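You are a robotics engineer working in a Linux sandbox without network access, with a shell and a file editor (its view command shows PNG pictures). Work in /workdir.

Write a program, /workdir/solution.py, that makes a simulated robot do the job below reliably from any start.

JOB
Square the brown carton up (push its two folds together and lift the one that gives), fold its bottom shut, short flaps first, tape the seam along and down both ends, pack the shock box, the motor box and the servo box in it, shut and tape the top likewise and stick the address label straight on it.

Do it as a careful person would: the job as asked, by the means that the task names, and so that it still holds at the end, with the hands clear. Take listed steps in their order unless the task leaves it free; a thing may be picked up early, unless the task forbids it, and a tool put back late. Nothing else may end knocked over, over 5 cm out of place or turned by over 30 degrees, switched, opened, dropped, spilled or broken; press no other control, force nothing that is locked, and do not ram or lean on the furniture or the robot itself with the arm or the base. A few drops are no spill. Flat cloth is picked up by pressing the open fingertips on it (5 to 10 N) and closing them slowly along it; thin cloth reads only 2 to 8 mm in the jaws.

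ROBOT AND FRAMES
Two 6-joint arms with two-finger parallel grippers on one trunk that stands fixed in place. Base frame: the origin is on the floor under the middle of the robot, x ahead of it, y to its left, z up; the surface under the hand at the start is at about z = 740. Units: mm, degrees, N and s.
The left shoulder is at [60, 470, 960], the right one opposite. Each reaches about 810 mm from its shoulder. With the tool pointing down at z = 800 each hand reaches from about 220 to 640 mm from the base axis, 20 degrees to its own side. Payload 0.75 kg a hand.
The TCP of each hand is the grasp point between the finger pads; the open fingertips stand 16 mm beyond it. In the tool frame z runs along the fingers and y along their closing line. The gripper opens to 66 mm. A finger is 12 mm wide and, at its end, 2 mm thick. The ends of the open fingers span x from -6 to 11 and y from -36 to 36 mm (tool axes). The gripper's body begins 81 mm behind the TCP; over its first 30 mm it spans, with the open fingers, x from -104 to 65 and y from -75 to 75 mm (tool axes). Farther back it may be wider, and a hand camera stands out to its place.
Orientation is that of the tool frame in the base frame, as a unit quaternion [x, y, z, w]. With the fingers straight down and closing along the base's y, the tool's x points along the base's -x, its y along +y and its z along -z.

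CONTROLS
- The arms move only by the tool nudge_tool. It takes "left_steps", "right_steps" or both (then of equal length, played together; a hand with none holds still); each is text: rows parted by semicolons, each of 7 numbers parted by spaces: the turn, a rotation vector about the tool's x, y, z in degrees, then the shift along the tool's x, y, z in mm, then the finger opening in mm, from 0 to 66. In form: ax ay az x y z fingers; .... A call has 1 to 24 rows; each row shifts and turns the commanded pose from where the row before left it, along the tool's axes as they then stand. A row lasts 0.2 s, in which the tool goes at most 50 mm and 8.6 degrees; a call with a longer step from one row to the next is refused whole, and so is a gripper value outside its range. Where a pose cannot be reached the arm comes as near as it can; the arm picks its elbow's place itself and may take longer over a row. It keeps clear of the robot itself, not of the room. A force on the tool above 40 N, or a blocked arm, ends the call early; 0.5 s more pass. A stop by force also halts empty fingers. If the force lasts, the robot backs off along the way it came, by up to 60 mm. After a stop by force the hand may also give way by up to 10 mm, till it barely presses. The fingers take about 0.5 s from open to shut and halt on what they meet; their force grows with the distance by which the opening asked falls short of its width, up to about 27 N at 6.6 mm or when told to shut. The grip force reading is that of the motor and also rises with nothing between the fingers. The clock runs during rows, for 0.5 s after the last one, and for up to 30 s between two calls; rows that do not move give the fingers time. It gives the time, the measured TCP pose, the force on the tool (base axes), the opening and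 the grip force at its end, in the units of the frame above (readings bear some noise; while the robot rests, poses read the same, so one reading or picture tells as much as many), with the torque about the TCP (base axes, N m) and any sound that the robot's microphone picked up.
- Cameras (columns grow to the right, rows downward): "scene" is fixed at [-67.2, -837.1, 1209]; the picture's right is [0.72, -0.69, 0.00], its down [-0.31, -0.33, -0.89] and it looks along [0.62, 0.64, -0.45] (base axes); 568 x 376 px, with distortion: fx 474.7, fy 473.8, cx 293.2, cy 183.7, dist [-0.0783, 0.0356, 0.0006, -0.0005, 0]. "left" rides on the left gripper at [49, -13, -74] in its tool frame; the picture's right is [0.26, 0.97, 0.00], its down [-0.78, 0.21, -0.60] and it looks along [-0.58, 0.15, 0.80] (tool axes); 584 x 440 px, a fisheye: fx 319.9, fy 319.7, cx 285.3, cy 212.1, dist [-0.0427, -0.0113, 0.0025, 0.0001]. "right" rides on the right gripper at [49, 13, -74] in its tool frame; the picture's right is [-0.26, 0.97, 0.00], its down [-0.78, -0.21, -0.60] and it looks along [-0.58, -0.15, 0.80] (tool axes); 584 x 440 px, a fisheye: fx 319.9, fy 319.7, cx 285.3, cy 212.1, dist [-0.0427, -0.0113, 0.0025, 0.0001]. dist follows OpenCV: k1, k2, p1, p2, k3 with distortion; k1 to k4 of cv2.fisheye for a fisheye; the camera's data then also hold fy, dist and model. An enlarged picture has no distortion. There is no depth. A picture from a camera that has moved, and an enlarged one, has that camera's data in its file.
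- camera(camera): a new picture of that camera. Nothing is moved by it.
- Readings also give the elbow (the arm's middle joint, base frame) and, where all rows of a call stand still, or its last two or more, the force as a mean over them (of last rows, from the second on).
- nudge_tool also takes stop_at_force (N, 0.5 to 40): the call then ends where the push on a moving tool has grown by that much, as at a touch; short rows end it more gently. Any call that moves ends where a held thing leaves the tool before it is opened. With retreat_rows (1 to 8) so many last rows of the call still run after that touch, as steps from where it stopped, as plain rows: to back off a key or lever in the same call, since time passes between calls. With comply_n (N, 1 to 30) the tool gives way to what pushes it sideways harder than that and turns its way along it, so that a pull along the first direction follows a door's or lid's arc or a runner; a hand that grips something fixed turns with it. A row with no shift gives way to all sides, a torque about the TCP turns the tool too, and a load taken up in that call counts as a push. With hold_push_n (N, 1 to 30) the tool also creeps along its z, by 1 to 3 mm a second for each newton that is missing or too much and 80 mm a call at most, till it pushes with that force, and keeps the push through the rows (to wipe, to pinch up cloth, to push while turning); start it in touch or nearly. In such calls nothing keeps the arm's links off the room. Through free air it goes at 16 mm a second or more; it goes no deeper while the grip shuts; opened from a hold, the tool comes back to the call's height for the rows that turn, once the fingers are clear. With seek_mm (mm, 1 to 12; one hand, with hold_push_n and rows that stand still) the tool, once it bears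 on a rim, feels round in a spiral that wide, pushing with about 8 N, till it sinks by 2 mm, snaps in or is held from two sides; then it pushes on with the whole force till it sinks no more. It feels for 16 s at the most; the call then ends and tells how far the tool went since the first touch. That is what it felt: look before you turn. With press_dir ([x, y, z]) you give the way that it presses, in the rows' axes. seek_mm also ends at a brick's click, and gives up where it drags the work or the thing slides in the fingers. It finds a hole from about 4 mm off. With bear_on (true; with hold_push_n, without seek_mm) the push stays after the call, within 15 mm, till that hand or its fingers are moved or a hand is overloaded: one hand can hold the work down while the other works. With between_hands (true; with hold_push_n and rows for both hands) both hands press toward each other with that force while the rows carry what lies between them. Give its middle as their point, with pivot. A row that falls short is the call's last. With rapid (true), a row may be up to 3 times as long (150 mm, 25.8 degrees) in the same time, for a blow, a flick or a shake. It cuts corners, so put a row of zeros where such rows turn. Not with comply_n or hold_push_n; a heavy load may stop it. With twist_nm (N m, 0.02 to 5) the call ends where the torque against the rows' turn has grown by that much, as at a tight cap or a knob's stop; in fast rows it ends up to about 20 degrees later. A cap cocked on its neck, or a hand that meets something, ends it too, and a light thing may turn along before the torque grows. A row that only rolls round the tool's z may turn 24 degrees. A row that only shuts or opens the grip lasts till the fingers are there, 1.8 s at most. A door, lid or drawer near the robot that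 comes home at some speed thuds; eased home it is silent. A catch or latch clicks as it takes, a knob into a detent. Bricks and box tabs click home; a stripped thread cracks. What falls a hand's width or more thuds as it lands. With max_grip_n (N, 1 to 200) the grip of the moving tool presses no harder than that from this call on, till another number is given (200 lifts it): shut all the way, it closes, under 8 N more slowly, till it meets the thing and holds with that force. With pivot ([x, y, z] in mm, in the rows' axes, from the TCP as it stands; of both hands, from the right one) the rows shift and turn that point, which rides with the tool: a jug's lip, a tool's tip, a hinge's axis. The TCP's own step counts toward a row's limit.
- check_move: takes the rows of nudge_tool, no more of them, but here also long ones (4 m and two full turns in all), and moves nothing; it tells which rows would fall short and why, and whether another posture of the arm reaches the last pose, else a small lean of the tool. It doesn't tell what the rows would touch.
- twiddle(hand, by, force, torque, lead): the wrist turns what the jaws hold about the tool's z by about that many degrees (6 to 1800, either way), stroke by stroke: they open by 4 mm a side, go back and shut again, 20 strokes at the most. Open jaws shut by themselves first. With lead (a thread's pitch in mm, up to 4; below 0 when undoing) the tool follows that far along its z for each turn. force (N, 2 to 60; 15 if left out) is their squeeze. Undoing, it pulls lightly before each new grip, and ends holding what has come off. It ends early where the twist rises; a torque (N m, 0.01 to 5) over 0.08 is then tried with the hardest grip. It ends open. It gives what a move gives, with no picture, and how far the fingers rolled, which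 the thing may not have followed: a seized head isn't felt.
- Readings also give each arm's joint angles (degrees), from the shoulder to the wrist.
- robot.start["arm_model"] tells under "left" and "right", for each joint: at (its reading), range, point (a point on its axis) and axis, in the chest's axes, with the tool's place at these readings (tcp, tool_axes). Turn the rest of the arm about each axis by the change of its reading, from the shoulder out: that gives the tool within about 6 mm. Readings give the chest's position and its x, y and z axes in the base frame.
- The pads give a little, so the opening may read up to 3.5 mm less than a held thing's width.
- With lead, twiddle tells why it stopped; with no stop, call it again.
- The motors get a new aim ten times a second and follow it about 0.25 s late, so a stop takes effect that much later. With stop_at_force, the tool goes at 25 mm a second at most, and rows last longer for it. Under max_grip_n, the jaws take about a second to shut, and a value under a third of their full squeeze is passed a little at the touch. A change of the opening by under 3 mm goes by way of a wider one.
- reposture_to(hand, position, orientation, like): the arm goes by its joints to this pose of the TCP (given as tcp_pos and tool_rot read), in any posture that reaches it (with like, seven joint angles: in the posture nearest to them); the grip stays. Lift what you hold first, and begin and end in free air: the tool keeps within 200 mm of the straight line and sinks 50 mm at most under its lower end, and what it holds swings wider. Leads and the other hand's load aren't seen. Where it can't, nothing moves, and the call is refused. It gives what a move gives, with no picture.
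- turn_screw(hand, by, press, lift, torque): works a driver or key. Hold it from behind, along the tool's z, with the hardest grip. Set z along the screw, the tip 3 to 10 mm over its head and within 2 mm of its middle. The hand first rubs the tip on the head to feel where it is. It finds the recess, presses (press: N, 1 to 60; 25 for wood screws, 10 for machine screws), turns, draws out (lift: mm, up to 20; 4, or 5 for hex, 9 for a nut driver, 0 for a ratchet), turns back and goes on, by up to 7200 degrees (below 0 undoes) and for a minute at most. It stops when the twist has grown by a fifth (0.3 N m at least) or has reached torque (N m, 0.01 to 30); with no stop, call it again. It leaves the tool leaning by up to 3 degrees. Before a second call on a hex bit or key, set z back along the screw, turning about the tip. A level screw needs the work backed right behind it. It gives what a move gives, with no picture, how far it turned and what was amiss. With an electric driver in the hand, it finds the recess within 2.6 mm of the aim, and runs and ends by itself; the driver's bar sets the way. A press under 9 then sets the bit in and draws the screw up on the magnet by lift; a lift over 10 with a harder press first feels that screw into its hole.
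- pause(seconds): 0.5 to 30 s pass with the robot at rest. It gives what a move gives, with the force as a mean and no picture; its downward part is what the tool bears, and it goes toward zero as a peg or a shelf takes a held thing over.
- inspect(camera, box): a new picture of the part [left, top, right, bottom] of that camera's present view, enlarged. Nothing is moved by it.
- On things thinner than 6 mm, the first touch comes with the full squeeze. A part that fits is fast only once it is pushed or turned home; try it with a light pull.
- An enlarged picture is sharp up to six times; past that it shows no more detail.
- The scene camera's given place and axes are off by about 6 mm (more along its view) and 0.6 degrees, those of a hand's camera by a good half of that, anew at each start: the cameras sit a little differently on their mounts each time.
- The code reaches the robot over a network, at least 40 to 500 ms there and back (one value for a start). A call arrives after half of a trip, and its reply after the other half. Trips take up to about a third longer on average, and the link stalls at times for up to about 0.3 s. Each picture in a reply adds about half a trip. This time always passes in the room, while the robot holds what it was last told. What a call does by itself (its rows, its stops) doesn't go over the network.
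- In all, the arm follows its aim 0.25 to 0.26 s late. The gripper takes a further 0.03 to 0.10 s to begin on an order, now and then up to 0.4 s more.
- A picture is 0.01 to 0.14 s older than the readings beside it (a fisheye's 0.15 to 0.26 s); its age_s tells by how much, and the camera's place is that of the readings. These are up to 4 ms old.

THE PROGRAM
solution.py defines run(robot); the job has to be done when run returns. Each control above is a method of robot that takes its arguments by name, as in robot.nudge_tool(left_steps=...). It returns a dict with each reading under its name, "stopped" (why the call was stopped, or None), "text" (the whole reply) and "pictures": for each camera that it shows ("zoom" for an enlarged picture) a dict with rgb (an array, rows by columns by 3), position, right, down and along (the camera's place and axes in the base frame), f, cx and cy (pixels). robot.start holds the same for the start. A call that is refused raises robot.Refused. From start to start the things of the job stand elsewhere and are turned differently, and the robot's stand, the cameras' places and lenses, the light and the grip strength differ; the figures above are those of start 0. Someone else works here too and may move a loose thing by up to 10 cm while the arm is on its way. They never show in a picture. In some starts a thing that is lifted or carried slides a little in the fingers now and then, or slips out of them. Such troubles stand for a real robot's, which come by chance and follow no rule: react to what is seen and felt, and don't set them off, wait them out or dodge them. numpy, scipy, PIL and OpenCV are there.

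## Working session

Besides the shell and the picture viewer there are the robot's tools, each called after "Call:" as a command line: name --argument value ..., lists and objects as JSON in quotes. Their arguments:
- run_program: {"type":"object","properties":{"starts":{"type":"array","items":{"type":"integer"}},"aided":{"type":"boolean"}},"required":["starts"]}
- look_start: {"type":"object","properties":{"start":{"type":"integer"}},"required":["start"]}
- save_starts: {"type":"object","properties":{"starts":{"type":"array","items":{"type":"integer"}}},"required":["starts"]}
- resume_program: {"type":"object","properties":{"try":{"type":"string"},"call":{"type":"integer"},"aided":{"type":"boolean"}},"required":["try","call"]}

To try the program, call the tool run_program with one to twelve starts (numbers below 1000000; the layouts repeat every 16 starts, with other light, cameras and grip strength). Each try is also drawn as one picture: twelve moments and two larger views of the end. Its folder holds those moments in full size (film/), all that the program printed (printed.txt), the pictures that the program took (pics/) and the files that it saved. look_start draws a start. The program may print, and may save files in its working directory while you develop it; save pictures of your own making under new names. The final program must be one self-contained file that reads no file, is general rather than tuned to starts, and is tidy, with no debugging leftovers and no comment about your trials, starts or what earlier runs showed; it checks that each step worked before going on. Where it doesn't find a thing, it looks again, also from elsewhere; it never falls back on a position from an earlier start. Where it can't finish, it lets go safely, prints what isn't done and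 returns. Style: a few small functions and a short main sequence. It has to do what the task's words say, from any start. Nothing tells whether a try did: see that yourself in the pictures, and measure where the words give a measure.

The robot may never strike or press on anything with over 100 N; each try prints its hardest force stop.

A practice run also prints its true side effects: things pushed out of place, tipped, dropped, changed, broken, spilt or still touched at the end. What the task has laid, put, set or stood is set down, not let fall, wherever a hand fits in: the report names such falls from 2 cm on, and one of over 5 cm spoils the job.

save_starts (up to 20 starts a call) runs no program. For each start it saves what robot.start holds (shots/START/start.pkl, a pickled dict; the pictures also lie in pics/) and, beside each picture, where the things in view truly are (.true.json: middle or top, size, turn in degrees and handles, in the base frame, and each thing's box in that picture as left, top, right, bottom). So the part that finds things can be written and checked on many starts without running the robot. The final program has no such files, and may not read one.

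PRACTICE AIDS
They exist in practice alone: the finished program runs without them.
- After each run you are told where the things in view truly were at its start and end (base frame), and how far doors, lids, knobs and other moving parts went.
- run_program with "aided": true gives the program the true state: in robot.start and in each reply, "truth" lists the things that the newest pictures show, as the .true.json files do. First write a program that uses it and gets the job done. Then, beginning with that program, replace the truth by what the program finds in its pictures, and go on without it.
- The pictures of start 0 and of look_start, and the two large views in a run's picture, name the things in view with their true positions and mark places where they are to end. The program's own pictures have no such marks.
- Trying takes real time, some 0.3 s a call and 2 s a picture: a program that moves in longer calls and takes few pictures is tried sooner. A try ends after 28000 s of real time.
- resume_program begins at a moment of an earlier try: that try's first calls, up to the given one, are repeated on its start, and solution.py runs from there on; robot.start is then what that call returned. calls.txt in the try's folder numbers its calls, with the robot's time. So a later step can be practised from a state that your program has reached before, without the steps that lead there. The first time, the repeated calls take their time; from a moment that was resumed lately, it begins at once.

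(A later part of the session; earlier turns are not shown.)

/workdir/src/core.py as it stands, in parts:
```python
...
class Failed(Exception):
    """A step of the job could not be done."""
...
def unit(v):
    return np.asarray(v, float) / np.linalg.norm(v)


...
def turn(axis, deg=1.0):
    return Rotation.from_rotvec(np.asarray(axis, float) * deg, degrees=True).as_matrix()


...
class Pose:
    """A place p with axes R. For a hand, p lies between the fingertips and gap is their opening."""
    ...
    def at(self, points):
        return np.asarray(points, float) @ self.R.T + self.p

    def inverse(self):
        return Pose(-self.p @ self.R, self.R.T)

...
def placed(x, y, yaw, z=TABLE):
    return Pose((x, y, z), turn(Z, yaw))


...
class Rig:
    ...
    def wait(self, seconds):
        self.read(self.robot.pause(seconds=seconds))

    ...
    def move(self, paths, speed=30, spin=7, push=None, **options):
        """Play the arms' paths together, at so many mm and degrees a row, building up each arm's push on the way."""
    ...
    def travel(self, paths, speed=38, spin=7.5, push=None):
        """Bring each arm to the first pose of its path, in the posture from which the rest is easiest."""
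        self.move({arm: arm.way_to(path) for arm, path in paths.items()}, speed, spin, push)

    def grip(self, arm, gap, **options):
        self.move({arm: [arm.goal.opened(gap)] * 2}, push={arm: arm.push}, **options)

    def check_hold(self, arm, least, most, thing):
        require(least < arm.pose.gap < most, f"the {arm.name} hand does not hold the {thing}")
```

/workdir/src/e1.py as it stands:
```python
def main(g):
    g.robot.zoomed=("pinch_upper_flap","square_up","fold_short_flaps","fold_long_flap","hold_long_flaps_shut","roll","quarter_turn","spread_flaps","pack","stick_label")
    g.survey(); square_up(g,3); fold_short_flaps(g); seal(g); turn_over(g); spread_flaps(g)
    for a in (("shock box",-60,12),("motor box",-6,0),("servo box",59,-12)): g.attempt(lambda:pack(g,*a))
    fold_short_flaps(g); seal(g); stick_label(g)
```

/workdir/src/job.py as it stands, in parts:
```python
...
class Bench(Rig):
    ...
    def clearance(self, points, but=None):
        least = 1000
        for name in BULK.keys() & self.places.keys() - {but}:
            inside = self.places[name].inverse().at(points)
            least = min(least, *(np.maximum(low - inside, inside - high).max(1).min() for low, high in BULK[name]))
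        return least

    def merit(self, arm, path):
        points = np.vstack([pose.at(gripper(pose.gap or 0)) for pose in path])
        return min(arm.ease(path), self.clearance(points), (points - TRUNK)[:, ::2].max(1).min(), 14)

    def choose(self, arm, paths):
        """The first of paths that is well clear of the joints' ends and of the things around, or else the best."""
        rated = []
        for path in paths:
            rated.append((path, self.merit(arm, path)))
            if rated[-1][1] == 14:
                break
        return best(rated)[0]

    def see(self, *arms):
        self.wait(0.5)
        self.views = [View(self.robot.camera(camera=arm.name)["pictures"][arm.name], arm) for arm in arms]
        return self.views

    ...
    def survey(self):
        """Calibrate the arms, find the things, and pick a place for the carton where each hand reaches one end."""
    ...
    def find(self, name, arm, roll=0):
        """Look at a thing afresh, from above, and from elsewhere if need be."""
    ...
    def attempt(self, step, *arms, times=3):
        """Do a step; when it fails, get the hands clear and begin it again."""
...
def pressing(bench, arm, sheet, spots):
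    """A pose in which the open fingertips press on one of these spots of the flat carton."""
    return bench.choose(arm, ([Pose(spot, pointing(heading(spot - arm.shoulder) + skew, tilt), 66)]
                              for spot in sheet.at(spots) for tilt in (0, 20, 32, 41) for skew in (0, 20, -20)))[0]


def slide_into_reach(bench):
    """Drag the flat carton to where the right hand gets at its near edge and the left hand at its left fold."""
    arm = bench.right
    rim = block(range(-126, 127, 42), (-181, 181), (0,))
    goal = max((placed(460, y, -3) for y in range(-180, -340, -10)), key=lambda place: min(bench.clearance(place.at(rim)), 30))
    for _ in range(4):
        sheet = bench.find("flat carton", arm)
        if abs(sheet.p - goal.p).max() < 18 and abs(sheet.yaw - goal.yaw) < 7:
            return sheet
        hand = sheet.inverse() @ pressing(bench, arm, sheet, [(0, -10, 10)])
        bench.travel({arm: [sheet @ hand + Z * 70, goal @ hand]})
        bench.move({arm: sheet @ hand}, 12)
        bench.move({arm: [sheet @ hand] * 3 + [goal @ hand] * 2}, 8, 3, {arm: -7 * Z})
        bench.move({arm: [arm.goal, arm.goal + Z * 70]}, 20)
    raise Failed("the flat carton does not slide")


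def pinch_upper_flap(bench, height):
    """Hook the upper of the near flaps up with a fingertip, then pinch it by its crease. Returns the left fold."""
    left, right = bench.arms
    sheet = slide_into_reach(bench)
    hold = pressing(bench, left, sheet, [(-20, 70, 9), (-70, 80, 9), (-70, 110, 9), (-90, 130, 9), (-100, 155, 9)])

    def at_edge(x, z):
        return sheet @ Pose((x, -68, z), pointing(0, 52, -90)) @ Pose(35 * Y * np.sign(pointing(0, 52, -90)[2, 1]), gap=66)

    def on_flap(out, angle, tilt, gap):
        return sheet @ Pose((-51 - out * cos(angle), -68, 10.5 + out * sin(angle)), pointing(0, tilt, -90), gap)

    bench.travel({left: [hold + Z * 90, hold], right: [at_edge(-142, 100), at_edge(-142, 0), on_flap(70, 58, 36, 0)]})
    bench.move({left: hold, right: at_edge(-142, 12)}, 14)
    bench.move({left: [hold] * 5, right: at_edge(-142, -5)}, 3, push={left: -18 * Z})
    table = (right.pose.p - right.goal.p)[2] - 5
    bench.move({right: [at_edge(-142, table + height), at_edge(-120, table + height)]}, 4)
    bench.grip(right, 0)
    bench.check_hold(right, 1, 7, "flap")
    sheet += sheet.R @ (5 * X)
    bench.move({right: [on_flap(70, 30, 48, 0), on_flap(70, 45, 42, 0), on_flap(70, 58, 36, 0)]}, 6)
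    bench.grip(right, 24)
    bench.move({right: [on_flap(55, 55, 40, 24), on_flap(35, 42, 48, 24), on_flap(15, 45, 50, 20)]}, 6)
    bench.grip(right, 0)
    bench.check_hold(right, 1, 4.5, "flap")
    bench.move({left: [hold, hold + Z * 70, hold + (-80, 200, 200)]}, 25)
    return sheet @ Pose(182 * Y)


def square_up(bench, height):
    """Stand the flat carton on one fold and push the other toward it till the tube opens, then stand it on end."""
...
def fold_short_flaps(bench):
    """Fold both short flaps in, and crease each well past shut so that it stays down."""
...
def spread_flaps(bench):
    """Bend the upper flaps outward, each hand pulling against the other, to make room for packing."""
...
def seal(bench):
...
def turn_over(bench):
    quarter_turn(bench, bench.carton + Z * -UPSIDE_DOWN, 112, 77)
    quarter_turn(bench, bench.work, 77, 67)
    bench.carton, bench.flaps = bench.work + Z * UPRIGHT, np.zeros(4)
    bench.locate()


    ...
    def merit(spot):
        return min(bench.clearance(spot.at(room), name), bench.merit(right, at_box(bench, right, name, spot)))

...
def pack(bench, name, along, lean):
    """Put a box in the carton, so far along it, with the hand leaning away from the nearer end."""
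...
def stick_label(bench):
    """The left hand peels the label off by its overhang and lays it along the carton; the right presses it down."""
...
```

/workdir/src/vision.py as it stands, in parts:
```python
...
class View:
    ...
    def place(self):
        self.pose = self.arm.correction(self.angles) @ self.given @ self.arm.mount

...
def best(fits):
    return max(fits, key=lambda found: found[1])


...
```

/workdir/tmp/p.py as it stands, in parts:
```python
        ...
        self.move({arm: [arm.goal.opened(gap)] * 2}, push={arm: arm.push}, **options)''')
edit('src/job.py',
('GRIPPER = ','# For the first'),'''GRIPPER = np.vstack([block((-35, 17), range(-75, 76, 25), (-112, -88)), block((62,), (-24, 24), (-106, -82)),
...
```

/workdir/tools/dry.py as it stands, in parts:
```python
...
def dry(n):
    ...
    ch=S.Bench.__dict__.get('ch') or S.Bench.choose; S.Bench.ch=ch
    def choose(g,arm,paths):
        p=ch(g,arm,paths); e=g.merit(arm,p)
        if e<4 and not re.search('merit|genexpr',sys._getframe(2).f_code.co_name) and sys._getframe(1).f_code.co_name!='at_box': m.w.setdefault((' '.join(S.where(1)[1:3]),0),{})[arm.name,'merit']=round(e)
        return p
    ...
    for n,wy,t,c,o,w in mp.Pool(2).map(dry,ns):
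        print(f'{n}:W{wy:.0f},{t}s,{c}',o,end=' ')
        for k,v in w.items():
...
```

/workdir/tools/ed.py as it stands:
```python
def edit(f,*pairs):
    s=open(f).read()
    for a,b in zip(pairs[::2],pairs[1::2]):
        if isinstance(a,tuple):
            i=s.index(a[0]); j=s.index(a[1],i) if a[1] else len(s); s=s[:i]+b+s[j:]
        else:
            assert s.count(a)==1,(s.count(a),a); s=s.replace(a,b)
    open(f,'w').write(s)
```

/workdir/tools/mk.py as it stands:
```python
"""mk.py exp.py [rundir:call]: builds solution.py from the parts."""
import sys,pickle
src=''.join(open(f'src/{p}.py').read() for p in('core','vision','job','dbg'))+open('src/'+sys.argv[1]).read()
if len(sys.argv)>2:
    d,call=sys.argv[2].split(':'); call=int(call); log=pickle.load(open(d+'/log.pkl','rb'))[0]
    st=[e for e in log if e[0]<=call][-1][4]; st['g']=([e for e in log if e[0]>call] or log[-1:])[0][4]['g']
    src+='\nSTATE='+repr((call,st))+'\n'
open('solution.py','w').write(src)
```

View /workdir/tmp/m.jpg

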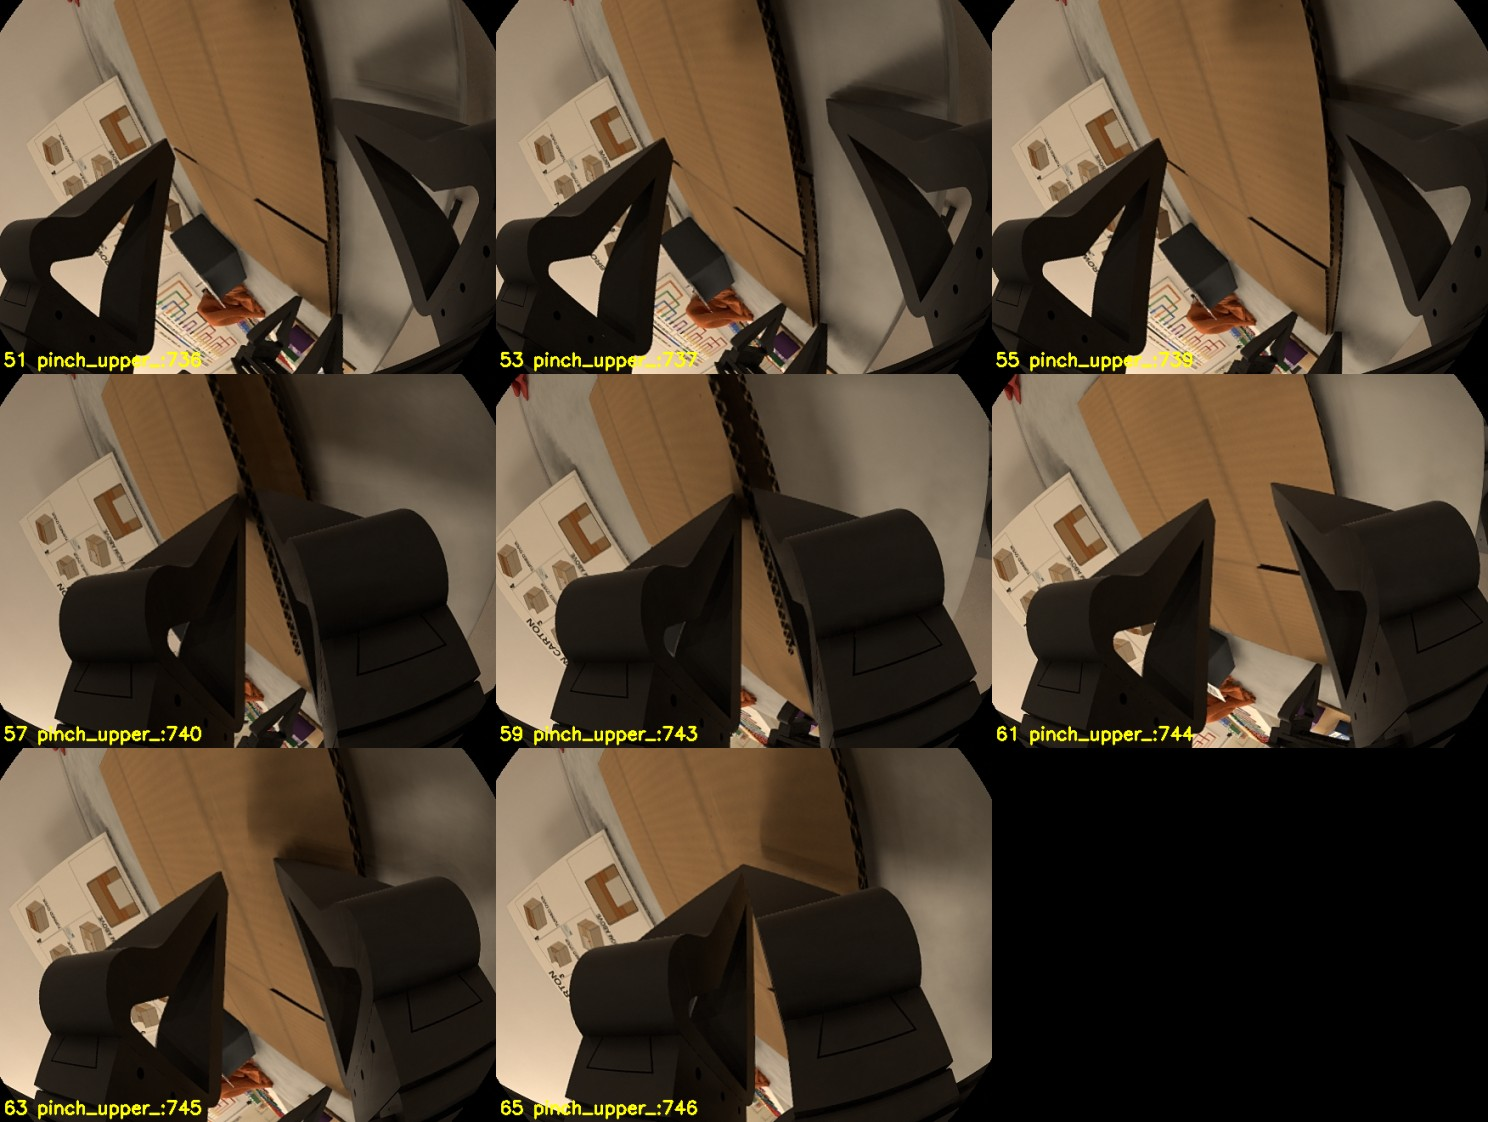

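```bash
cd /workdir && python3 - <<'E'
import sys; sys.path.insert(0,'tools')
from ed import edit
edit('src/job.py',
("    def choose(self, arm, paths):","    def see("),
'''    def choose(self, arm, paths, enough=14):
        """The first of paths that is clear enough of the joints' ends and of the things around, or else the best."""
        rated = []
        for path in paths:
            rated.append((path, self.merit(arm, path)))
            if rated[-1][1] >= enough:
                break
        return best(rated)[0]

''',
"for tilt in (0, 20, 32, 41) for skew in (0, 20, -20)))[0]","for tilt in (0, 20, 32, 41) for skew in (0, 20, -20)), 3)[0]",
("    goal = max((placed(460","def pinch_upper_flap"),
'''    goal = max((placed(455, y, -3) for y in range(-180, -340, -10)), key=lambda place: min(bench.clearance(place.at(rim)), 20))
    for _ in range(4):
        sheet = bench.find("flat carton", arm)
        if abs(sheet.p - goal.p).max() < 15 and abs(sheet.yaw - goal.yaw) < 7:
            return sheet
        hand = sheet.inverse() @ pressing(bench, arm, sheet, [(0, -10, 10)])
        bench.travel({arm: [sheet @ hand + Z * 70, goal @ hand]})
        bench.move({arm: sheet @ hand}, 12)
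        bench.move({arm: [sheet @ hand] * 3 + [goal @ hand] * 2}, 8, 3, {arm: 3.5 * unit(goal.p - sheet.p) - 7 * Z})
        bench.move({arm: [arm.goal, arm.goal + Z * 70]}, 20)
    raise Failed("the flat carton does not slide")


''',
"(-90, 130, 9), (-100, 155, 9)","(-75, 130, 9), (-75, 150, 9)",
("    bench.check_hold(right, 1, 7, \"flap\")","    bench.grip(right, 24)"),
'''    bench.check_hold(right, 1, 7.5, "flap")
    bench.move({right: [on_flap(68, 18, 52, 0), on_flap(67, 30, 48, 0), on_flap(66, 45, 42, 0), on_flap(66, 62, 33, 0)]}, 6)
    bench.wait(3)
    bench.check_hold(right, 1, 4.5, "flap")
''',
"    return sheet @ Pose(182 * Y)","    return sheet @ Pose(182 * Y, turn(Z, 2))")
E
python3 tools/mk.py e1.py && ONLY="pinch|slide|press|square" GAM=40 timeout 500 python3 tools/dry.py | cut -c1-330 | head -30
```

```text
0:W-267,69s,40 FAILED Traceback (most recent call last):
  File "/workdir/solution.py", line 1188, in run
    try: main(g)
         ~~~~^^^
  File "/workdir/solution.py", line 1195, in main
    g.survey(); square_up(g,3); fold_short_flaps(g); seal(g); turn_over(g); spread_flaps(g)
                ~~~~~~~~~^^^^^
  File "/workdir/solution.py", line 757, in square_up
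    fold = pinch_upper_flap(bench, height)
  File "/workdir/solution.py", line 726, in pinch_upper_flap
    sheet = slide_into_reach(bench)
  File "/workdir/solution.py", line 715, in slide_into_reach
    hand = sheet.inverse() @ pressing(bench, arm, sheet, [(0, -10, 10)])
                             ~~~~~~~~^^^^^^^^^^^^^^^^^^^^^^^^^^^^^^^^^^^
  File "/workdir/solution.py", line 702, in pressing
    return bench.choose(arm, ([Pose(spot, pointing(heading(spot - arm.shoulder) + skew, tilt), 66)]
           ~~~~~~~~~~~~^^^^^^^^^^^^^^^^^^^^^^^^^^^^^^^^^^^^^^^^^^^^^^^^^^^^^^^^^^^^^^^^^^^^^^^^^^^^
                              for spot in sheet.at(spots) for tilt in (0, 20, 32, 41) for skew in (0, 20, -20)), 3)[0]
                              ^^^^^^^^^^^^^^^^^^^^^^^^^^^^^^^^^^^^^^^^^^^^^^^^^^^^^^^^^^^^^^^^^^^^^^^^^^^^^^^^^^^^^
TypeError: dry.<locals>.choose() takes 3 positional arguments but 4 were given 1:W-225,70s,40 FAILED Traceback (most recent call last):
  File "/workdir/solution.py", line 1188, in run
    try: main(g)
         ~~~~^^^
  File "/workdir/solution.py", line 1195, in main
    g.survey(); square_up(g,3); fold_short_flaps(g); seal(g); turn_over(g); spread_flaps(g)
                ~~~~~~~~~^^^^^
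  File "/workdir/solution.py", line 757, in square_up
    fold = pinch_upper_flap(bench, height)
  File "/workdir/solution.py", line 726, in pinch_upper_flap
    sheet = slide_into_reach(bench)
```

```bash
cd /workdir && sed -i 's/def choose(g,arm,paths):/def choose(g,arm,paths,*a):/; s/p=ch(g,arm,paths);/p=ch(g,arm,paths,*a);/; s/if e<4 and/if e<3 and/' tools/dry.py && sed -i "s/print(f'{n}:W{wy:.0f},{t}s,{c}',o,end=' ')/print(f'{n}:W{wy:.0f},{t}s,{c}',o[-350:],end=' ')/" tools/dry.py && cat > src/e1.py <<'E'
def main(g):
    g.robot.zoomed=("pinch_upper_flap","square_up","fold_short_flaps","bend_long_flap","hold_long_flaps_shut","roll","quarter_turn","spread_flaps","pack","stick_label"); g.robot.cams={"pinch_upper_flap":"right"}
    g.survey(); g.attempt(lambda:square_up(g,3),times=2); fold_short_flaps(g); seal(g); turn_over(g); spread_flaps(g)
    for a in (("shock box",-60,12),("motor box",-6,0),("servo box",59,-12)): g.attempt(lambda:pack(g,*a))
    fold_short_flaps(g); seal(g); stick_label(g)
E
python3 tools/mk.py e1.py && ONLY="pinch|slide|press|square" GAM=40 timeout 500 python3 tools/dry.py | cut -c1-330 | head -30
```

```text
0:W-267,1171s,476  1:W-225,1148s,464  2:W-225,1175s,474  3:W-278,1121s,451  4:W-225,1185s,477  5:W-262,1150s,464  6:W-210,1172s,472  7:W-230,1181s,475  8:W-225,1182s,476  9:W-193,1170s,472  10:W-225,1182s,477  11:W-270,1117s,451  12:W-261,1152s,466  13:W-253,1153s,466  14:W-225,1176s,474  15:W-278,1126s,453  
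pressing:702 pinch_upper_flap:727 0 | L/merit=0:1 15:-4;
pinch_upper:736 square_up:757 None | L/LIMIT=[63 69 39 0 30 0]@0,15; L/finger/motor=15:-10;
pinch_upper:737 square_up:757 None | L/LIMIT=[63 71 41 0 32 0]@0,1,4,5,12,15; L/finger/motor=15:-10;
pinch_upper:749 square_up:757 None | L/LIMIT=[63 71 41 0 32 0]@0,15; L/finger/motor=15:-10;
```

```bash
cd /workdir && sed -i 's/for skew in (0, 20, -20)), 3)\[0\]/for skew in (0, 20, -20)), 5)[0]/' src/job.py && python3 tools/mk.py e1.py
```

```text
(no output)
```

Call:
run_program --starts '[2,6,0,15]' --aided true

```text
start 2: the program ran to its end; ended at 476 s after 270 calls; force stops 0; side effects: none; picture: runs/056_start2/film.png
truly, at the start (base frame, mm): brown carton middle [383.0, -174.0, 742.0], turned -86.0 degrees; shock box middle [338.0, 175.0, 758.0], turned 76.0 degrees; brown carton inside top [338.0, -178.0, 818.0], turned -86.0 degrees; motor box middle [430.0, 214.0, 767.0], turned 76.0 degrees; servo box middle [402.0, 101.0, 762.0], turned 76.0 degrees; address label middle [575.0, 7.0, 815.0], turned -103.0 degrees; spares board middle [381.0, 175.0, 743.0], turned 76.0 degrees; brown carton left bottom flap middle [296.0, -151.0, 748.0], turned to 0.0 degrees (shut 90.0, open 0.0); brown carton left wall middle [380.0, -144.0, 748.0], turned to 2.0 degrees (shut 90.0, open 0.0); brown carton front bottom flap middle [294.0, -181.0, 742.0], turned to 0.0 degrees (shut 90.0, open 0.0); brown carton left top flap middle [465.0, -138.0, 748.0], turned to 0.0 degrees (shut 90.0, open 0.0); brown carton back bottom flap middle [306.0, -331.0, 751.0], turned to 0.0 degrees (shut 90.0, open 0.0); brown carton front top flap middle [471.0, -167.0, 742.0], turned to 0.0 degrees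 (shut 90.0, open 0.0); brown carton back wall middle [394.0, -324.0, 751.0], turned to 178.0 degrees (shut 90.0, open 0.0); label feeder middle [600.0, 1.0, 777.0], turned -103.0 degrees; brown carton back top flap middle [483.0, -317.0, 751.0], turned to 0.0 degrees (shut 90.0, open 0.0)
truly, at the end (base frame, mm): brown carton middle [380.0, -230.0, 895.0], turned -65.0 degrees; shock box middle [338.0, 175.0, 758.0], turned 76.0 degrees; motor box middle [430.0, 214.0, 767.0], turned 76.0 degrees; servo box middle [402.0, 101.0, 762.0], turned 76.0 degrees; address label middle [575.0, 7.0, 815.0], turned -103.0 degrees; brown carton right wall middle [427.0, -330.0, 818.0], turned to 87.4 degrees (shut 90.0, open 0.0); brown carton left wall middle [337.0, -136.0, 818.0], turned to 87.4 degrees (shut 90.0, open 0.0); brown carton right top flap middle [350.0, -366.0, 819.0], turned to 0.3 degrees (shut 90.0, open 0.0); brown carton left top flap middle [260.0, -172.0, 818.0], turned to -0.1 degrees (shut 90.0, open 0.0); brown carton left bottom flap middle [394.0, -152.0, 820.0], turned to 92.2 degrees (shut 90.0, open 0.0); brown carton front bottom flap middle [426.0, -208.0, 857.0], turned to 89.8 degrees (shut 90.0, open 0.0); brown carton front top flap middle [300.0, -268.0, 894.0], turned to 1.4 degrees (shut 90.0, open 0.0); brown carton back bottom flap middle [429.0, -215.0, 780.0], turned to 90.2 degrees (shut 90.0, open 0.0); brown carton back wall middle [383.0, -236.0, 742.0], turned to 92.6 degrees (shut 90.0, open 0.0); brown carton back top flap middle [303.0, -273.0, 742.0], turned to 0.0 degrees (shut 90.0, open 0.0); red tape gun middle [444.0, -554.0, 769.0], turned 9.0 degrees
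truly, parts that move: brown carton left bottom flap turns from 90 (shut) to 0 (open) degrees: 0 at the start, 0 to 155.5 on the way, 92.2 at the end; brown carton left wall turns from 90 (shut) to 0 (open) degrees: 2 at the start, 2 to 135 on the way, 87.4 at the end; brown carton front bottom flap turns from 90 (shut) to 0 (open) degrees: 0 at the start, -2.5 to 90.4 on the way, 89.8 at the end; brown carton left top flap turns from 90 (shut) to 0 (open) degrees: 0 at the start, -0.1 to 0.3 on the way, -0.1 at the end; brown carton back bottom flap turns from 90 (shut) to 0 (open) degrees: 0 at the start, -55.5 to 90.3 on the way, 90.2 at the end; brown carton front top flap turns from 90 (shut) to 0 (open) degrees: 0 at the start, -2.5 to 12.2 on the way, 1.4 at the end; brown carton back wall turns from 90 (shut) to 0 (open) degrees: 178 at the start, 45 to 178 on the way, 92.6 at the end; brown carton back top flap turns from 90 (shut) to 0 (open) degrees: 0 at the start, -0.8 to 4 on the way, 0 at the end

start 6: the program ran to its end; ended at 534 s after 264 calls; force stops 0; side effects: none; picture: runs/056_start6/film.png
truly, at the start (base frame, mm): brown carton middle [503.0, -113.0, 742.0], turned -97.0 degrees; shock box middle [409.0, 196.0, 758.0], turned -77.0 degrees; brown carton inside top [459.0, -108.0, 818.0], turned -97.0 degrees; motor box middle [344.0, 120.0, 767.0], turned -77.0 degrees; servo box middle [319.0, 233.0, 762.0], turned -77.0 degrees; address label middle [585.0, 154.0, 815.0], turned -96.0 degrees; spares board middle [370.0, 177.0, 743.0], turned -77.0 degrees; brown carton left bottom flap middle [423.0, -73.0, 748.0], turned to 0.0 degrees (shut 90.0, open 0.0); brown carton front bottom flap middle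 [415.0, -103.0, 742.0], turned to 0.0 degrees (shut 90.0, open 0.0); brown carton back bottom flap middle [398.0, -252.0, 751.0], turned to 0.0 degrees (shut 90.0, open 0.0); brown carton left wall middle [507.0, -83.0, 748.0], turned to 2.0 degrees (shut 90.0, open 0.0); label feeder middle [611.0, 151.0, 777.0], turned -96.0 degrees; brown carton right bottom flap middle [398.0, -282.0, 744.0], turned to -0.0 degrees (shut 90.0, open 0.0); brown carton back wall middle [486.0, -262.0, 751.0], turned to 178.0 degrees (shut 90.0, open 0.0); brown carton left top flap middle [591.0, -93.0, 748.0], turned to 0.0 degrees (shut 90.0, open 0.0); brown carton front top flap middle [592.0, -124.0, 742.0], turned to 0.0 degrees (shut 90.0, open 0.0)
truly, at the end (base frame, mm): brown carton middle [352.0, -311.0, 866.0], turned -60.0 degrees; shock box middle [409.0, 196.0, 758.0], turned -77.0 degrees; brown carton inside top [418.0, -273.0, 911.0], turned -60.0 degrees; motor box middle [344.0, 120.0, 767.0], turned -77.0 degrees; servo box middle [319.0, 233.0, 762.0], turned -77.0 degrees; address label middle [585.0, 154.0, 815.0], turned -96.0 degrees; brown carton front bottom flap middle [385.0, -292.0, 917.0], turned to 90.4 degrees (shut 90.0, open 0.0); brown carton right bottom flap middle [455.0, -335.0, 911.0], turned to 93.3 degrees (shut 90.0, open 0.0); brown carton back bottom flap middle [455.0, -259.0, 917.0], turned to 90.3 degrees (shut 90.0, open 0.0); brown carton right wall middle [473.0, -368.0, 866.0], turned to 87.5 degrees (shut 90.0, open 0.0); brown carton left bottom flap middle [384.0, -217.0, 909.0], turned to 96.6 degrees (shut 90.0, open 0.0)
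truly, parts that move: brown carton left bottom flap turns from 90 (shut) to 0 (open) degrees: 0 at the start, 0 to 160.7 on the way, 96.6 at the end; brown carton front bottom flap turns from 90 (shut) to 0 (open) degrees: 0 at the start, -2.8 to 90.5 on the way, 90.4 at the end; brown carton back bottom flap turns from 90 (shut) to 0 (open) degrees: 0 at the start, -55.9 to 90.4 on the way, 90.3 at the end; brown carton left wall turns from 90 (shut) to 0 (open) degrees: 2 at the start, 2 to 135 on the way, 87.5 at the end; brown carton right bottom flap turns from 90 (shut) to 0 (open) degrees: -0 at the start, -0 to 155.7 on the way, 93.3 at the end; brown carton back wall turns from 90 (shut) to 0 (open) degrees: 178 at the start, 45 to 178 on the way, 92.5 at the end; brown carton left top flap turns from 90 (shut) to 0 (open) degrees: 0 at the start, -1.8 to 0.7 on the way, -1.1 at the end; brown carton front top flap turns from 90 (shut) to 0 (open) degrees: 0 at the start, -0.2 to 10.3 on the way, 1.1 at the end

start 0: the program ran to its end; ended at 120 s after 63 calls; force stops 1, the hardest at 40 N; side effects: none; picture: runs/056_start0/film.png
truly, at the start (base frame, mm): brown carton middle [462.0, -292.0, 742.0], turned -91.0 degrees; shock box middle [380.0, 93.0, 758.0], turned -168.0 degrees; brown carton inside top [417.0, -292.0, 818.0], turned -91.0 degrees; motor box middle [304.0, 158.0, 767.0], turned -168.0 degrees; servo box middle [418.0, 183.0, 762.0], turned -168.0 degrees; address label middle [492.0, -67.0, 815.0], turned -84.0 degrees; spares board middle [361.0, 132.0, 743.0], turned -168.0 degrees; brown carton left bottom flap middle [377.0, -261.0, 748.0], turned to 0.0 degrees (shut 90.0, open 0.0); brown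 carton front bottom flap middle [373.0, -291.0, 742.0], turned to 0.0 degrees (shut 90.0, open 0.0); brown carton left wall middle [462.0, -262.0, 748.0], turned to 2.0 degrees (shut 90.0, open 0.0); brown carton back bottom flap middle [371.0, -441.0, 751.0], turned to 0.0 degrees (shut 90.0, open 0.0); label feeder middle [518.0, -64.0, 777.0], turned -84.0 degrees; brown carton back wall middle [459.0, -442.0, 751.0], turned to 178.0 degrees (shut 90.0, open 0.0); brown carton right bottom flap middle [374.0, -471.0, 744.0], turned to -0.0 degrees (shut 90.0, open 0.0); brown carton left top flap middle [547.0, -264.0, 748.0], turned to 0.0 degrees (shut 90.0, open 0.0); brown carton right wall middle [459.0, -473.0, 744.0], turned to 2.0 degrees (shut 90.0, open 0.0)
truly, at the end (base frame, mm): brown carton middle [464.0, -263.0, 742.0], turned -93.0 degrees; shock box middle [380.0, 93.0, 758.0], turned -168.0 degrees; brown carton inside top [420.0, -261.0, 819.0], turned -93.0 degrees; motor box middle [304.0, 158.0, 767.0], turned -168.0 degrees; servo box middle [418.0, 183.0, 762.0], turned -168.0 degrees; address label middle [492.0, -67.0, 815.0], turned -84.0 degrees; brown carton back bottom flap middle [369.0, -409.0, 751.0], turned to 0.0 degrees (shut 90.0, open 0.0); brown carton right bottom flap middle [371.0, -439.0, 744.0], turned to -0.0 degrees (shut 90.0, open 0.0); brown carton front bottom flap middle [376.0, -259.0, 742.0], turned to -0.0 degrees (shut 90.0, open 0.0); brown carton back wall middle [457.0, -413.0, 751.0], turned to 178.0 degrees (shut 90.0, open 0.0); brown carton right wall middle [456.0, -443.0, 744.0], turned to 2.0 degrees (shut 90.0, open 0.0); brown carton left bottom flap middle [381.0, -229.0, 748.0], turned to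 0.4 degrees (shut 90.0, open 0.0); brown carton left wall middle [466.0, -233.0, 748.0], turned to 2.0 degrees (shut 90.0, open 0.0); label feeder middle [518.0, -64.0, 777.0], turned -84.0 degrees; brown carton back top flap middle [546.0, -417.0, 751.0], turned to 0.0 degrees (shut 90.0, open 0.0); brown carton right top flap middle [541.0, -447.0, 744.0], turned to -0.0 degrees (shut 90.0, open 0.0)
truly, parts that move: brown carton left bottom flap turns from 90 (shut) to 0 (open) degrees: 0 at the start, 0 to 0.5 on the way, 0.4 at the end; brown carton front bottom flap turns from 90 (shut) to 0 (open) degrees: 0 at the start, 0 to 0.2 on the way, -0 at the end; brown carton left wall turns from 90 (shut) to 0 (open) degrees: 2 at the start, 2 to 2 on the way, 2 at the end; brown carton back bottom flap turns from 90 (shut) to 0 (open) degrees: 0 at the start, 0 to 0 on the way, 0 at the end; brown carton back wall turns from 90 (shut) to 0 (open) degrees: 178 at the start, 178 to 178 on the way, 178 at the end; brown carton right bottom flap turns from 90 (shut) to 0 (open) degrees: -0 at the start, -0 to -0 on the way, -0 at the end; brown carton left top flap turns from 90 (shut) to 0 (open) degrees: 0 at the start, 0 to 0 on the way, 0 at the end; brown carton right wall turns from 90 (shut) to 0 (open) degrees: 2 at the start, 2 to 2 on the way, 2 at the end

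start 15: the program ran to its end; ended at 110 s after 59 calls; force stops 0; side effects: none; picture: runs/056_start15/film.png
truly, at the start (base frame, mm): shock box middle [464.0, -8.0, 758.0], turned -81.0 degrees; brown carton inside top [443.0, -324.0, 818.0], turned -84.0 degrees; motor box middle [395.0, -80.0, 767.0], turned -81.0 degrees; servo box middle [376.0, 35.0, 762.0], turned -81.0 degrees; address label middle [611.0, -78.0, 815.0], turned -91.0 degrees; brown carton back bottom flap middle [415.0, -478.0, 751.0], turned to 0.0 degrees (shut 90.0, open 0.0); brown carton front bottom flap middle [399.0, -329.0, 742.0], turned to 0.0 degrees (shut 90.0, open 0.0); brown carton left bottom flap middle [400.0, -299.0, 748.0], turned to 0.0 degrees (shut 90.0, open 0.0); brown carton back wall middle [503.0, -469.0, 751.0], turned to 178.0 degrees (shut 90.0, open 0.0); brown carton left wall middle [485.0, -290.0, 748.0], turned to 2.0 degrees (shut 90.0, open 0.0); brown carton back top flap middle [592.0, -460.0, 751.0], turned to 0.0 degrees (shut 90.0, open 0.0); brown carton left top flap middle [569.0, -281.0, 748.0], turned to 0.0 degrees (shut 90.0, open 0.0); brown carton front top flap middle [576.0, -311.0, 742.0], turned to 0.0 degrees (shut 90.0, open 0.0); spares board middle [424.0, -24.0, 743.0], turned -81.0 degrees; red tape gun middle [503.0, -643.0, 769.0], turned 1.0 degrees
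truly, at the end (base frame, mm): brown carton middle [459.0, -251.0, 742.0], turned -92.0 degrees; shock box middle [464.0, -7.0, 758.0], turned -81.0 degrees; brown carton inside top [414.0, -249.0, 818.0], turned -92.0 degrees; motor box middle [392.0, -75.0, 767.0], turned -82.0 degrees; servo box middle [376.0, 35.0, 762.0], turned -81.0 degrees; address label middle [611.0, -78.0, 815.0], turned -91.0 degrees; brown carton back bottom flap middle [366.0, -398.0, 751.0], turned to 0.0 degrees (shut 90.0, open 0.0); brown carton right bottom flap middle [369.0, -428.0, 744.0], turned to -0.0 degrees (shut 90.0, open 0.0); brown carton back wall middle [455.0, -400.0, 751.0], turned to 178.0 degrees (shut 90.0, open 0.0); brown carton front bottom flap middle [370.0, -248.0, 742.0], turned to 0.1 degrees (shut 90.0, open 0.0); brown carton left bottom flap middle [375.0, -218.0, 748.0], turned to 0.0 degrees (shut 90.0, open 0.0); brown carton left wall middle [460.0, -221.0, 748.0], turned to 2.0 degrees (shut 90.0, open 0.0); spares board middle [424.0, -24.0, 743.0], turned -81.0 degrees; brown carton back top flap middle [543.0, -403.0, 751.0], turned to 0.0 degrees (shut 90.0, open 0.0); brown carton left top flap middle [545.0, -223.0, 748.0], turned to 0.0 degrees (shut 90.0, open 0.0); brown carton front top flap middle [548.0, -253.0, 742.0], turned to 0.1 degrees (shut 90.0, open 0.0)
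truly, parts that move: brown carton back bottom flap turns from 90 (shut) to 0 (open) degrees: 0 at the start, 0 to 0 on the way, 0 at the end; brown carton front bottom flap turns from 90 (shut) to 0 (open) degrees: 0 at the start, 0 to 0.1 on the way, 0.1 at the end; brown carton left bottom flap turns from 90 (shut) to 0 (open) degrees: 0 at the start, 0 to 0 on the way, 0 at the end; brown carton back wall turns from 90 (shut) to 0 (open) degrees: 178 at the start, 178 to 178 on the way, 178 at the end; brown carton left wall turns from 90 (shut) to 0 (open) degrees: 2 at the start, 2 to 2 on the way, 2 at the end; brown carton back top flap turns from 90 (shut) to 0 (open) degrees: 0 at the start, 0 to 0 on the way, 0 at the end; brown carton left top flap turns from 90 (shut) to 0 (open) degrees: 0 at the start, 0 to 0 on the way, 0 at the end; brown carton front top flap turns from 90 (shut) to 0 (open) degrees: 0 at the start, 0 to 0.1 on the way, 0.1 at the end
```

```bash
cd /workdir; python3 tools/v.py 56:2 t 48 999; python3 tools/v.py 56:6 t 48 999; python3 tools/v.py 56:0 tm 47 999;  python3 tools/v.py 56:15 tm 47 999; ONLY=locate python3 tools/v.py 56:2 c 48 999 5
```

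```text
runs/056_start2 ~~~~~~~~~~~~^^^^^^^
  File "solution.py", line 279, in check_reply
    self.reset(arm, arm.goal.gap)
    ~~~~~~~~~~^^^^^^^^^^^^^^^^^^^
  File "solution.py", line 243, in reset
    self.robot.reposture_to(hand=arm.name, position=arm.sent.p.tolist(), like=np.insert(arm.angles, 2, 0).tolist(),
    ~~~~~~~~~~~~~~~~~~~~~~~^^^^^^^^^^^^^^^^^^^^^^^^^^^^^^^^^^^^^^^^^^^^^^^^^^^^^^^^^^^^^^^^^^^^^^^^^^^^^^^^^^^^^^^^
                            orientation=Rotation.from_matrix(arm.sent.R).as_quat().tolist())
                            ^^^^^^^^^^^^^^^^^^^^^^^^^^^^^^^^^^^^^^^^^^^^^^^^^^^^^^^^^^^^^^^^
  File "solution.py", line 1158, in f
    r = getattr(s.r, k)(**kw)
           ~~~~~~~~~~~~^^
Refused: it found no way there; nothing moved
89 fit locate:666 square_up:779 [ 406.5 -214.3 104.6 8.8 -4.4 -0.7 -7.3 -23.6] q0.79 true [ 399. -208.] 104 @89
93 fit locate:666 fold_short_f:797 [ 407.1 -214. 104.9 8.8 90. -1. 90. -22.6] q0.81 true [ 399. -208.] 104 @93
119 fit locate:666 fold_short_f:828 [ 403.8 -208.1 101.9 -0. 90. 42. 90. -26.7] q0.73 true [ 399. -212.] 101 @119
133 fit locate:666 hold_long_fl:862 [ 383.1 -241.9 105.8 -0.6 90. 42.3 90. 76. ] q0.75 true [ 378. -247.] 104 @133
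144 fit locate:666 hold_long_fl:864 [ 367.8 -232.2 117. 1.1 90. 90. 90. 90. ] q0.80 true [ 364. -234.] 115 @144
157 fit locate:666 hold_long_fl:873 [ 368.4 -234.6 118. 1.9 90. 90. 90. 90. ] q0.75 true [ 361. -245.] 117 @157
160 fit find_gun:531 find:647 [ 369.5 -569. 3.6] q0.89
171 fit take_gun:943 seal:996 [53.6 10.6 -3.2] q0.65
174 fit take_gun:943 seal:996 [50. 15.6 0.9] q0.62
193 x roll:955 run_tape:966 heard: rip
197 x roll:955 run_tape:968 heard: rip
199 x roll:955 run_tape:969 heard: rip, rip, rip
203 x roll:955 run_tape:974 heard: rip, rip, rip
229 x roll:955 until:959 heard: snap
249 fit locate:666 seal:999 [ 368.8 -238.9 118.1 0.3 90. 90. 90. 90. ] q0.58 true [ 361. -246.] 117 @249
267 x quarter_turn:1020 turn_over:1030 left hand out of reach, approached as far as the arm can: row 5 (row 5: the arm would meet the robot's body; short by 9.0 mm and 0.0 degrees)
runs/056_start6 FAILED the carton does not stand as it should
89 fit locate:666 square_up:779 [ 461.9 -186.2 105.8 16.4 -11. -1.2 -8. -20.8] q0.64 true [ 456. -164.] 106 @89
93 fit locate:666 fold_short_f:797 [ 453.6 -187.1 106. 16. 90. 5. 90. -26.6] q0.73 true [ 456. -164.] 106 @93
119 fit locate:666 fold_short_f:828 [ 459.3 -178.4 104.1 2.1 90. 42. 90. -27.3] q0.76 true [ 460. -175.] 104 @119
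133 fit locate:666 hold_long_fl:862 [ 390. -216.2 104.5 -0.8 90. 41.8 90. 76. ] q0.76 true [ 391. -214.] 104 @133
144 fit locate:666 hold_long_fl:864 [ 370.1 -217.2 116.5 0.6 90. 90. 90. 90. ] q0.77 true [ 372. -214.] 116 @144
157 fit locate:666 hold_long_fl:873 [ 369.7 -203.3 116.8 0.5 90. 90. 90. 90. ] q0.73 true [ 368. -211.] 116 @157
160 fit find_gun:531 find:647 [ 348. -474.7 -4.5] q0.90
171 fit take_gun:943 seal:996 [52.4 10. -3.5] q0.41
174 fit take_gun:943 seal:996 [49.5 13.9 -2.1] q0.58
193 x roll:955 run_tape:966 heard: rip, rip
197 x roll:955 run_tape:968 heard: rip
199 x roll:955 run_tape:969 heard: rip, rip, rip
203 x roll:955 run_tape:974 heard: rip, rip
205 x roll:955 run_tape:974 heard: rip
207 x roll:955 run_tape:975 heard: rip
225 x roll:955 until:959 heard: snap, rip
241 x roll:955 run_tape:979 heard: snap
259 fit locate:666 seal:999 [ 420.9 -275.9 119.4 1.3 90. 76.4 90. 46.5] q0.41 true [ 418. -273.] 120 @259
263 fit locate:666 seal:999 [ 422.7 -275.3 118.5 2.8 90. 90. 90. 78.4] q0.49 true [ 418. -273.] 120 @263
263 fit locate:666 seal:999 [ 422.7 -275.2 118.5 2.8 90. 90. 90. 78.1] q0.49 true [ 418. -273.] 120 @263
263 fit locate:666 seal:999 [ 422.7 -275.3 118.5 2.8 90. 90. 90. 77.9] q0.49 true [ 418. -273.] 120 @263
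263 fit locate:666 seal:999 [ 422.7 -275.3 118.5 2.8 90. 90. 90. 78.2] q0.49 true [ 418. -273.] 120 @263
263 FAIL locate:671 seal:999 ('the carton does not stand as it should',)
runs/056_start0 Trouble: stopped in row 9 (right hand): the force on the tool passed its limit at 40 N (the readings are from after the stop); the commanded pose is now the measured one
FAILED a hand cannot reach its place
47 fit find_flat:526 find:647 [ 456.9 -331.9 -2.7] q0.92
52 x pinch_upper_:737 square_up:757 left hand out of reach, approached as far as the arm can: row 2 (row 2: joint 2 at its end (1 is at the shoulder); short by 8.0 mm and 1.0 degrees)
56 x pinch_upper_:739 square_up:757 stopped in row 9 (right hand): the force on the tool passed its limit at 40 N (the readings are from after the stop); the commanded pose is now the measured one
57 FAIL check_reply:275 pinch_upper_:739 ('stopped in row 9 (right hand): the force on the tool passed its limit at 40 N (the readings are from after the stop); the commanded pose is now the measured one',)
61 x let_go:683 right hand out of reach, approached as far as the arm can: row 4 (row 4: the arm would meet the robot's body; short by 10.0 mm and 0.0 degrees)
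62 FAIL require:18 check_reply:280 ('a hand cannot reach its place',)
48 102s travel:287 pinch_upper_:735 L[ 412 -153 861] e[-2.5 -0.9 -3.7] a1 g66.0 f[-5 11 1] R[ 333 -394 868] e[ 0.7 0.3 -0. ] a0 g65.9 f[ 3 3 -2]
49 103s travel:287 pinch_upper_:735 L[ 389 -179 839] e[-5.4 -0.4 -4.3] a1 g66.0 f[-5 10 1] R[ 333 -394 868] e[ 0.2 0.8 -0.2] a1 g65.9 f[ 4 3 -3]
50 105s pinch_upper_:736 L[ 389 -179 749] e[-2.6 -3.2 7.5] a0 g66.0 f[-3 6 5] R[ 333 -394 780] e[ 1.7 2.5 -0.7] a0 g65.9 f[ 0 -1 4]
52 106s pinch_upper_:737 L[ 389 -179 749] e[-2.4 -4.1 6.6] a1 g66.0 f[ 0 2 10] R[ 333 -394 763] e[ 2.7 3.3 11.7] a1 g65.9 f[-1 0 3]
56 111s pinch_upper_:739 R[ 355 -395 766] e[-14.3 5.8 2.4] a2 g65.2 f[-5 1 8]
58 112s let_go:681 L[ 387 -182 756] e[-0.2 -1.6 1.4] a1 g66.0 f[ 0 -1 0]
59 116s let_go:683 L[ 373 -156 929] e[-1.2 0.8 10.8] a1 g66.0 f[ 1 0 -4]
60 117s let_go:681 R[ 341 -390 768] e[2.1 1.8 0.8] a1 g66.1 f[-2 0 -3]
61 118s let_go:683 R[ 306 -389 936] e[ 8.9 0.3 -128.2] a1 g66.1 f[ 2 1 -5]
runs/056_start15 Trouble: a hand cannot reach its place
FAILED a hand cannot reach its place
47 fit find_flat:526 find:647 [ 456. -328. -2.2] q0.69
50 x pinch_upper_:736 square_up:757 left hand out of reach, approached as far as the arm can: row 6 (row 6: joint 2 at its end (1 is at the shoulder); short by 5.0 mm and 0.0 degrees)
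53 FAIL require:18 check_reply:280 ('a hand cannot reach its place',)
57 x let_go:683 right hand out of reach, approached as far as the arm can: row 2 (row 2: the arm would meet the robot's body; short by 4.0 mm and 0.0 degrees)
58 FAIL require:18 check_reply:280 ('a hand cannot reach its place',)
48 98s travel:287 pinch_upper_:735 L[ 423 -135 872] e[-4.1 -0.2 -4. ] a1 g65.8 f[-5 10 0] R[ 344 -396 876] e[ 1.4 -0.1 0.7] a0 g66.1 f[ 3 4 -3]
49 99s travel:287 pinch_upper_:735 L[ 387 -175 839] e[-2.9 -1.4 -4.6] a1 g65.8 f[-5 11 1] R[ 333 -391 868] e[1.5 0.4 1.8] a1 g66.1 f[ 2 2 -1]
50 101s pinch_upper_:736 L[ 387 -175 749] e[-2.9 -1.8 22.4] a1 g65.8 f[1 1 4] R[ 333 -391 780] e[ 1.3 2.3 12.4] a1 g66.1 f[-2 0 5]
54 104s let_go:681 L[ 384 -177 771] e[-0.4 -0.1 -1.2] a1 g65.7 f[-2 5 3]
55 107s let_go:683 L[ 362 -157 895] e[-0.7 1.4 -8.3] a1 g65.8 f[ 1 -1 -3]
56 108s let_go:681 R[ 334 -389 792] e[-0. 1.4 -2.2] a1 g66.1 f[-2 -1 -5]
57 109s let_go:683 R[ 299 -388 960] e[ 20.7 1.6 -146.9] a0 g66.1 f[ 1 1 -5]
12 pictures
```

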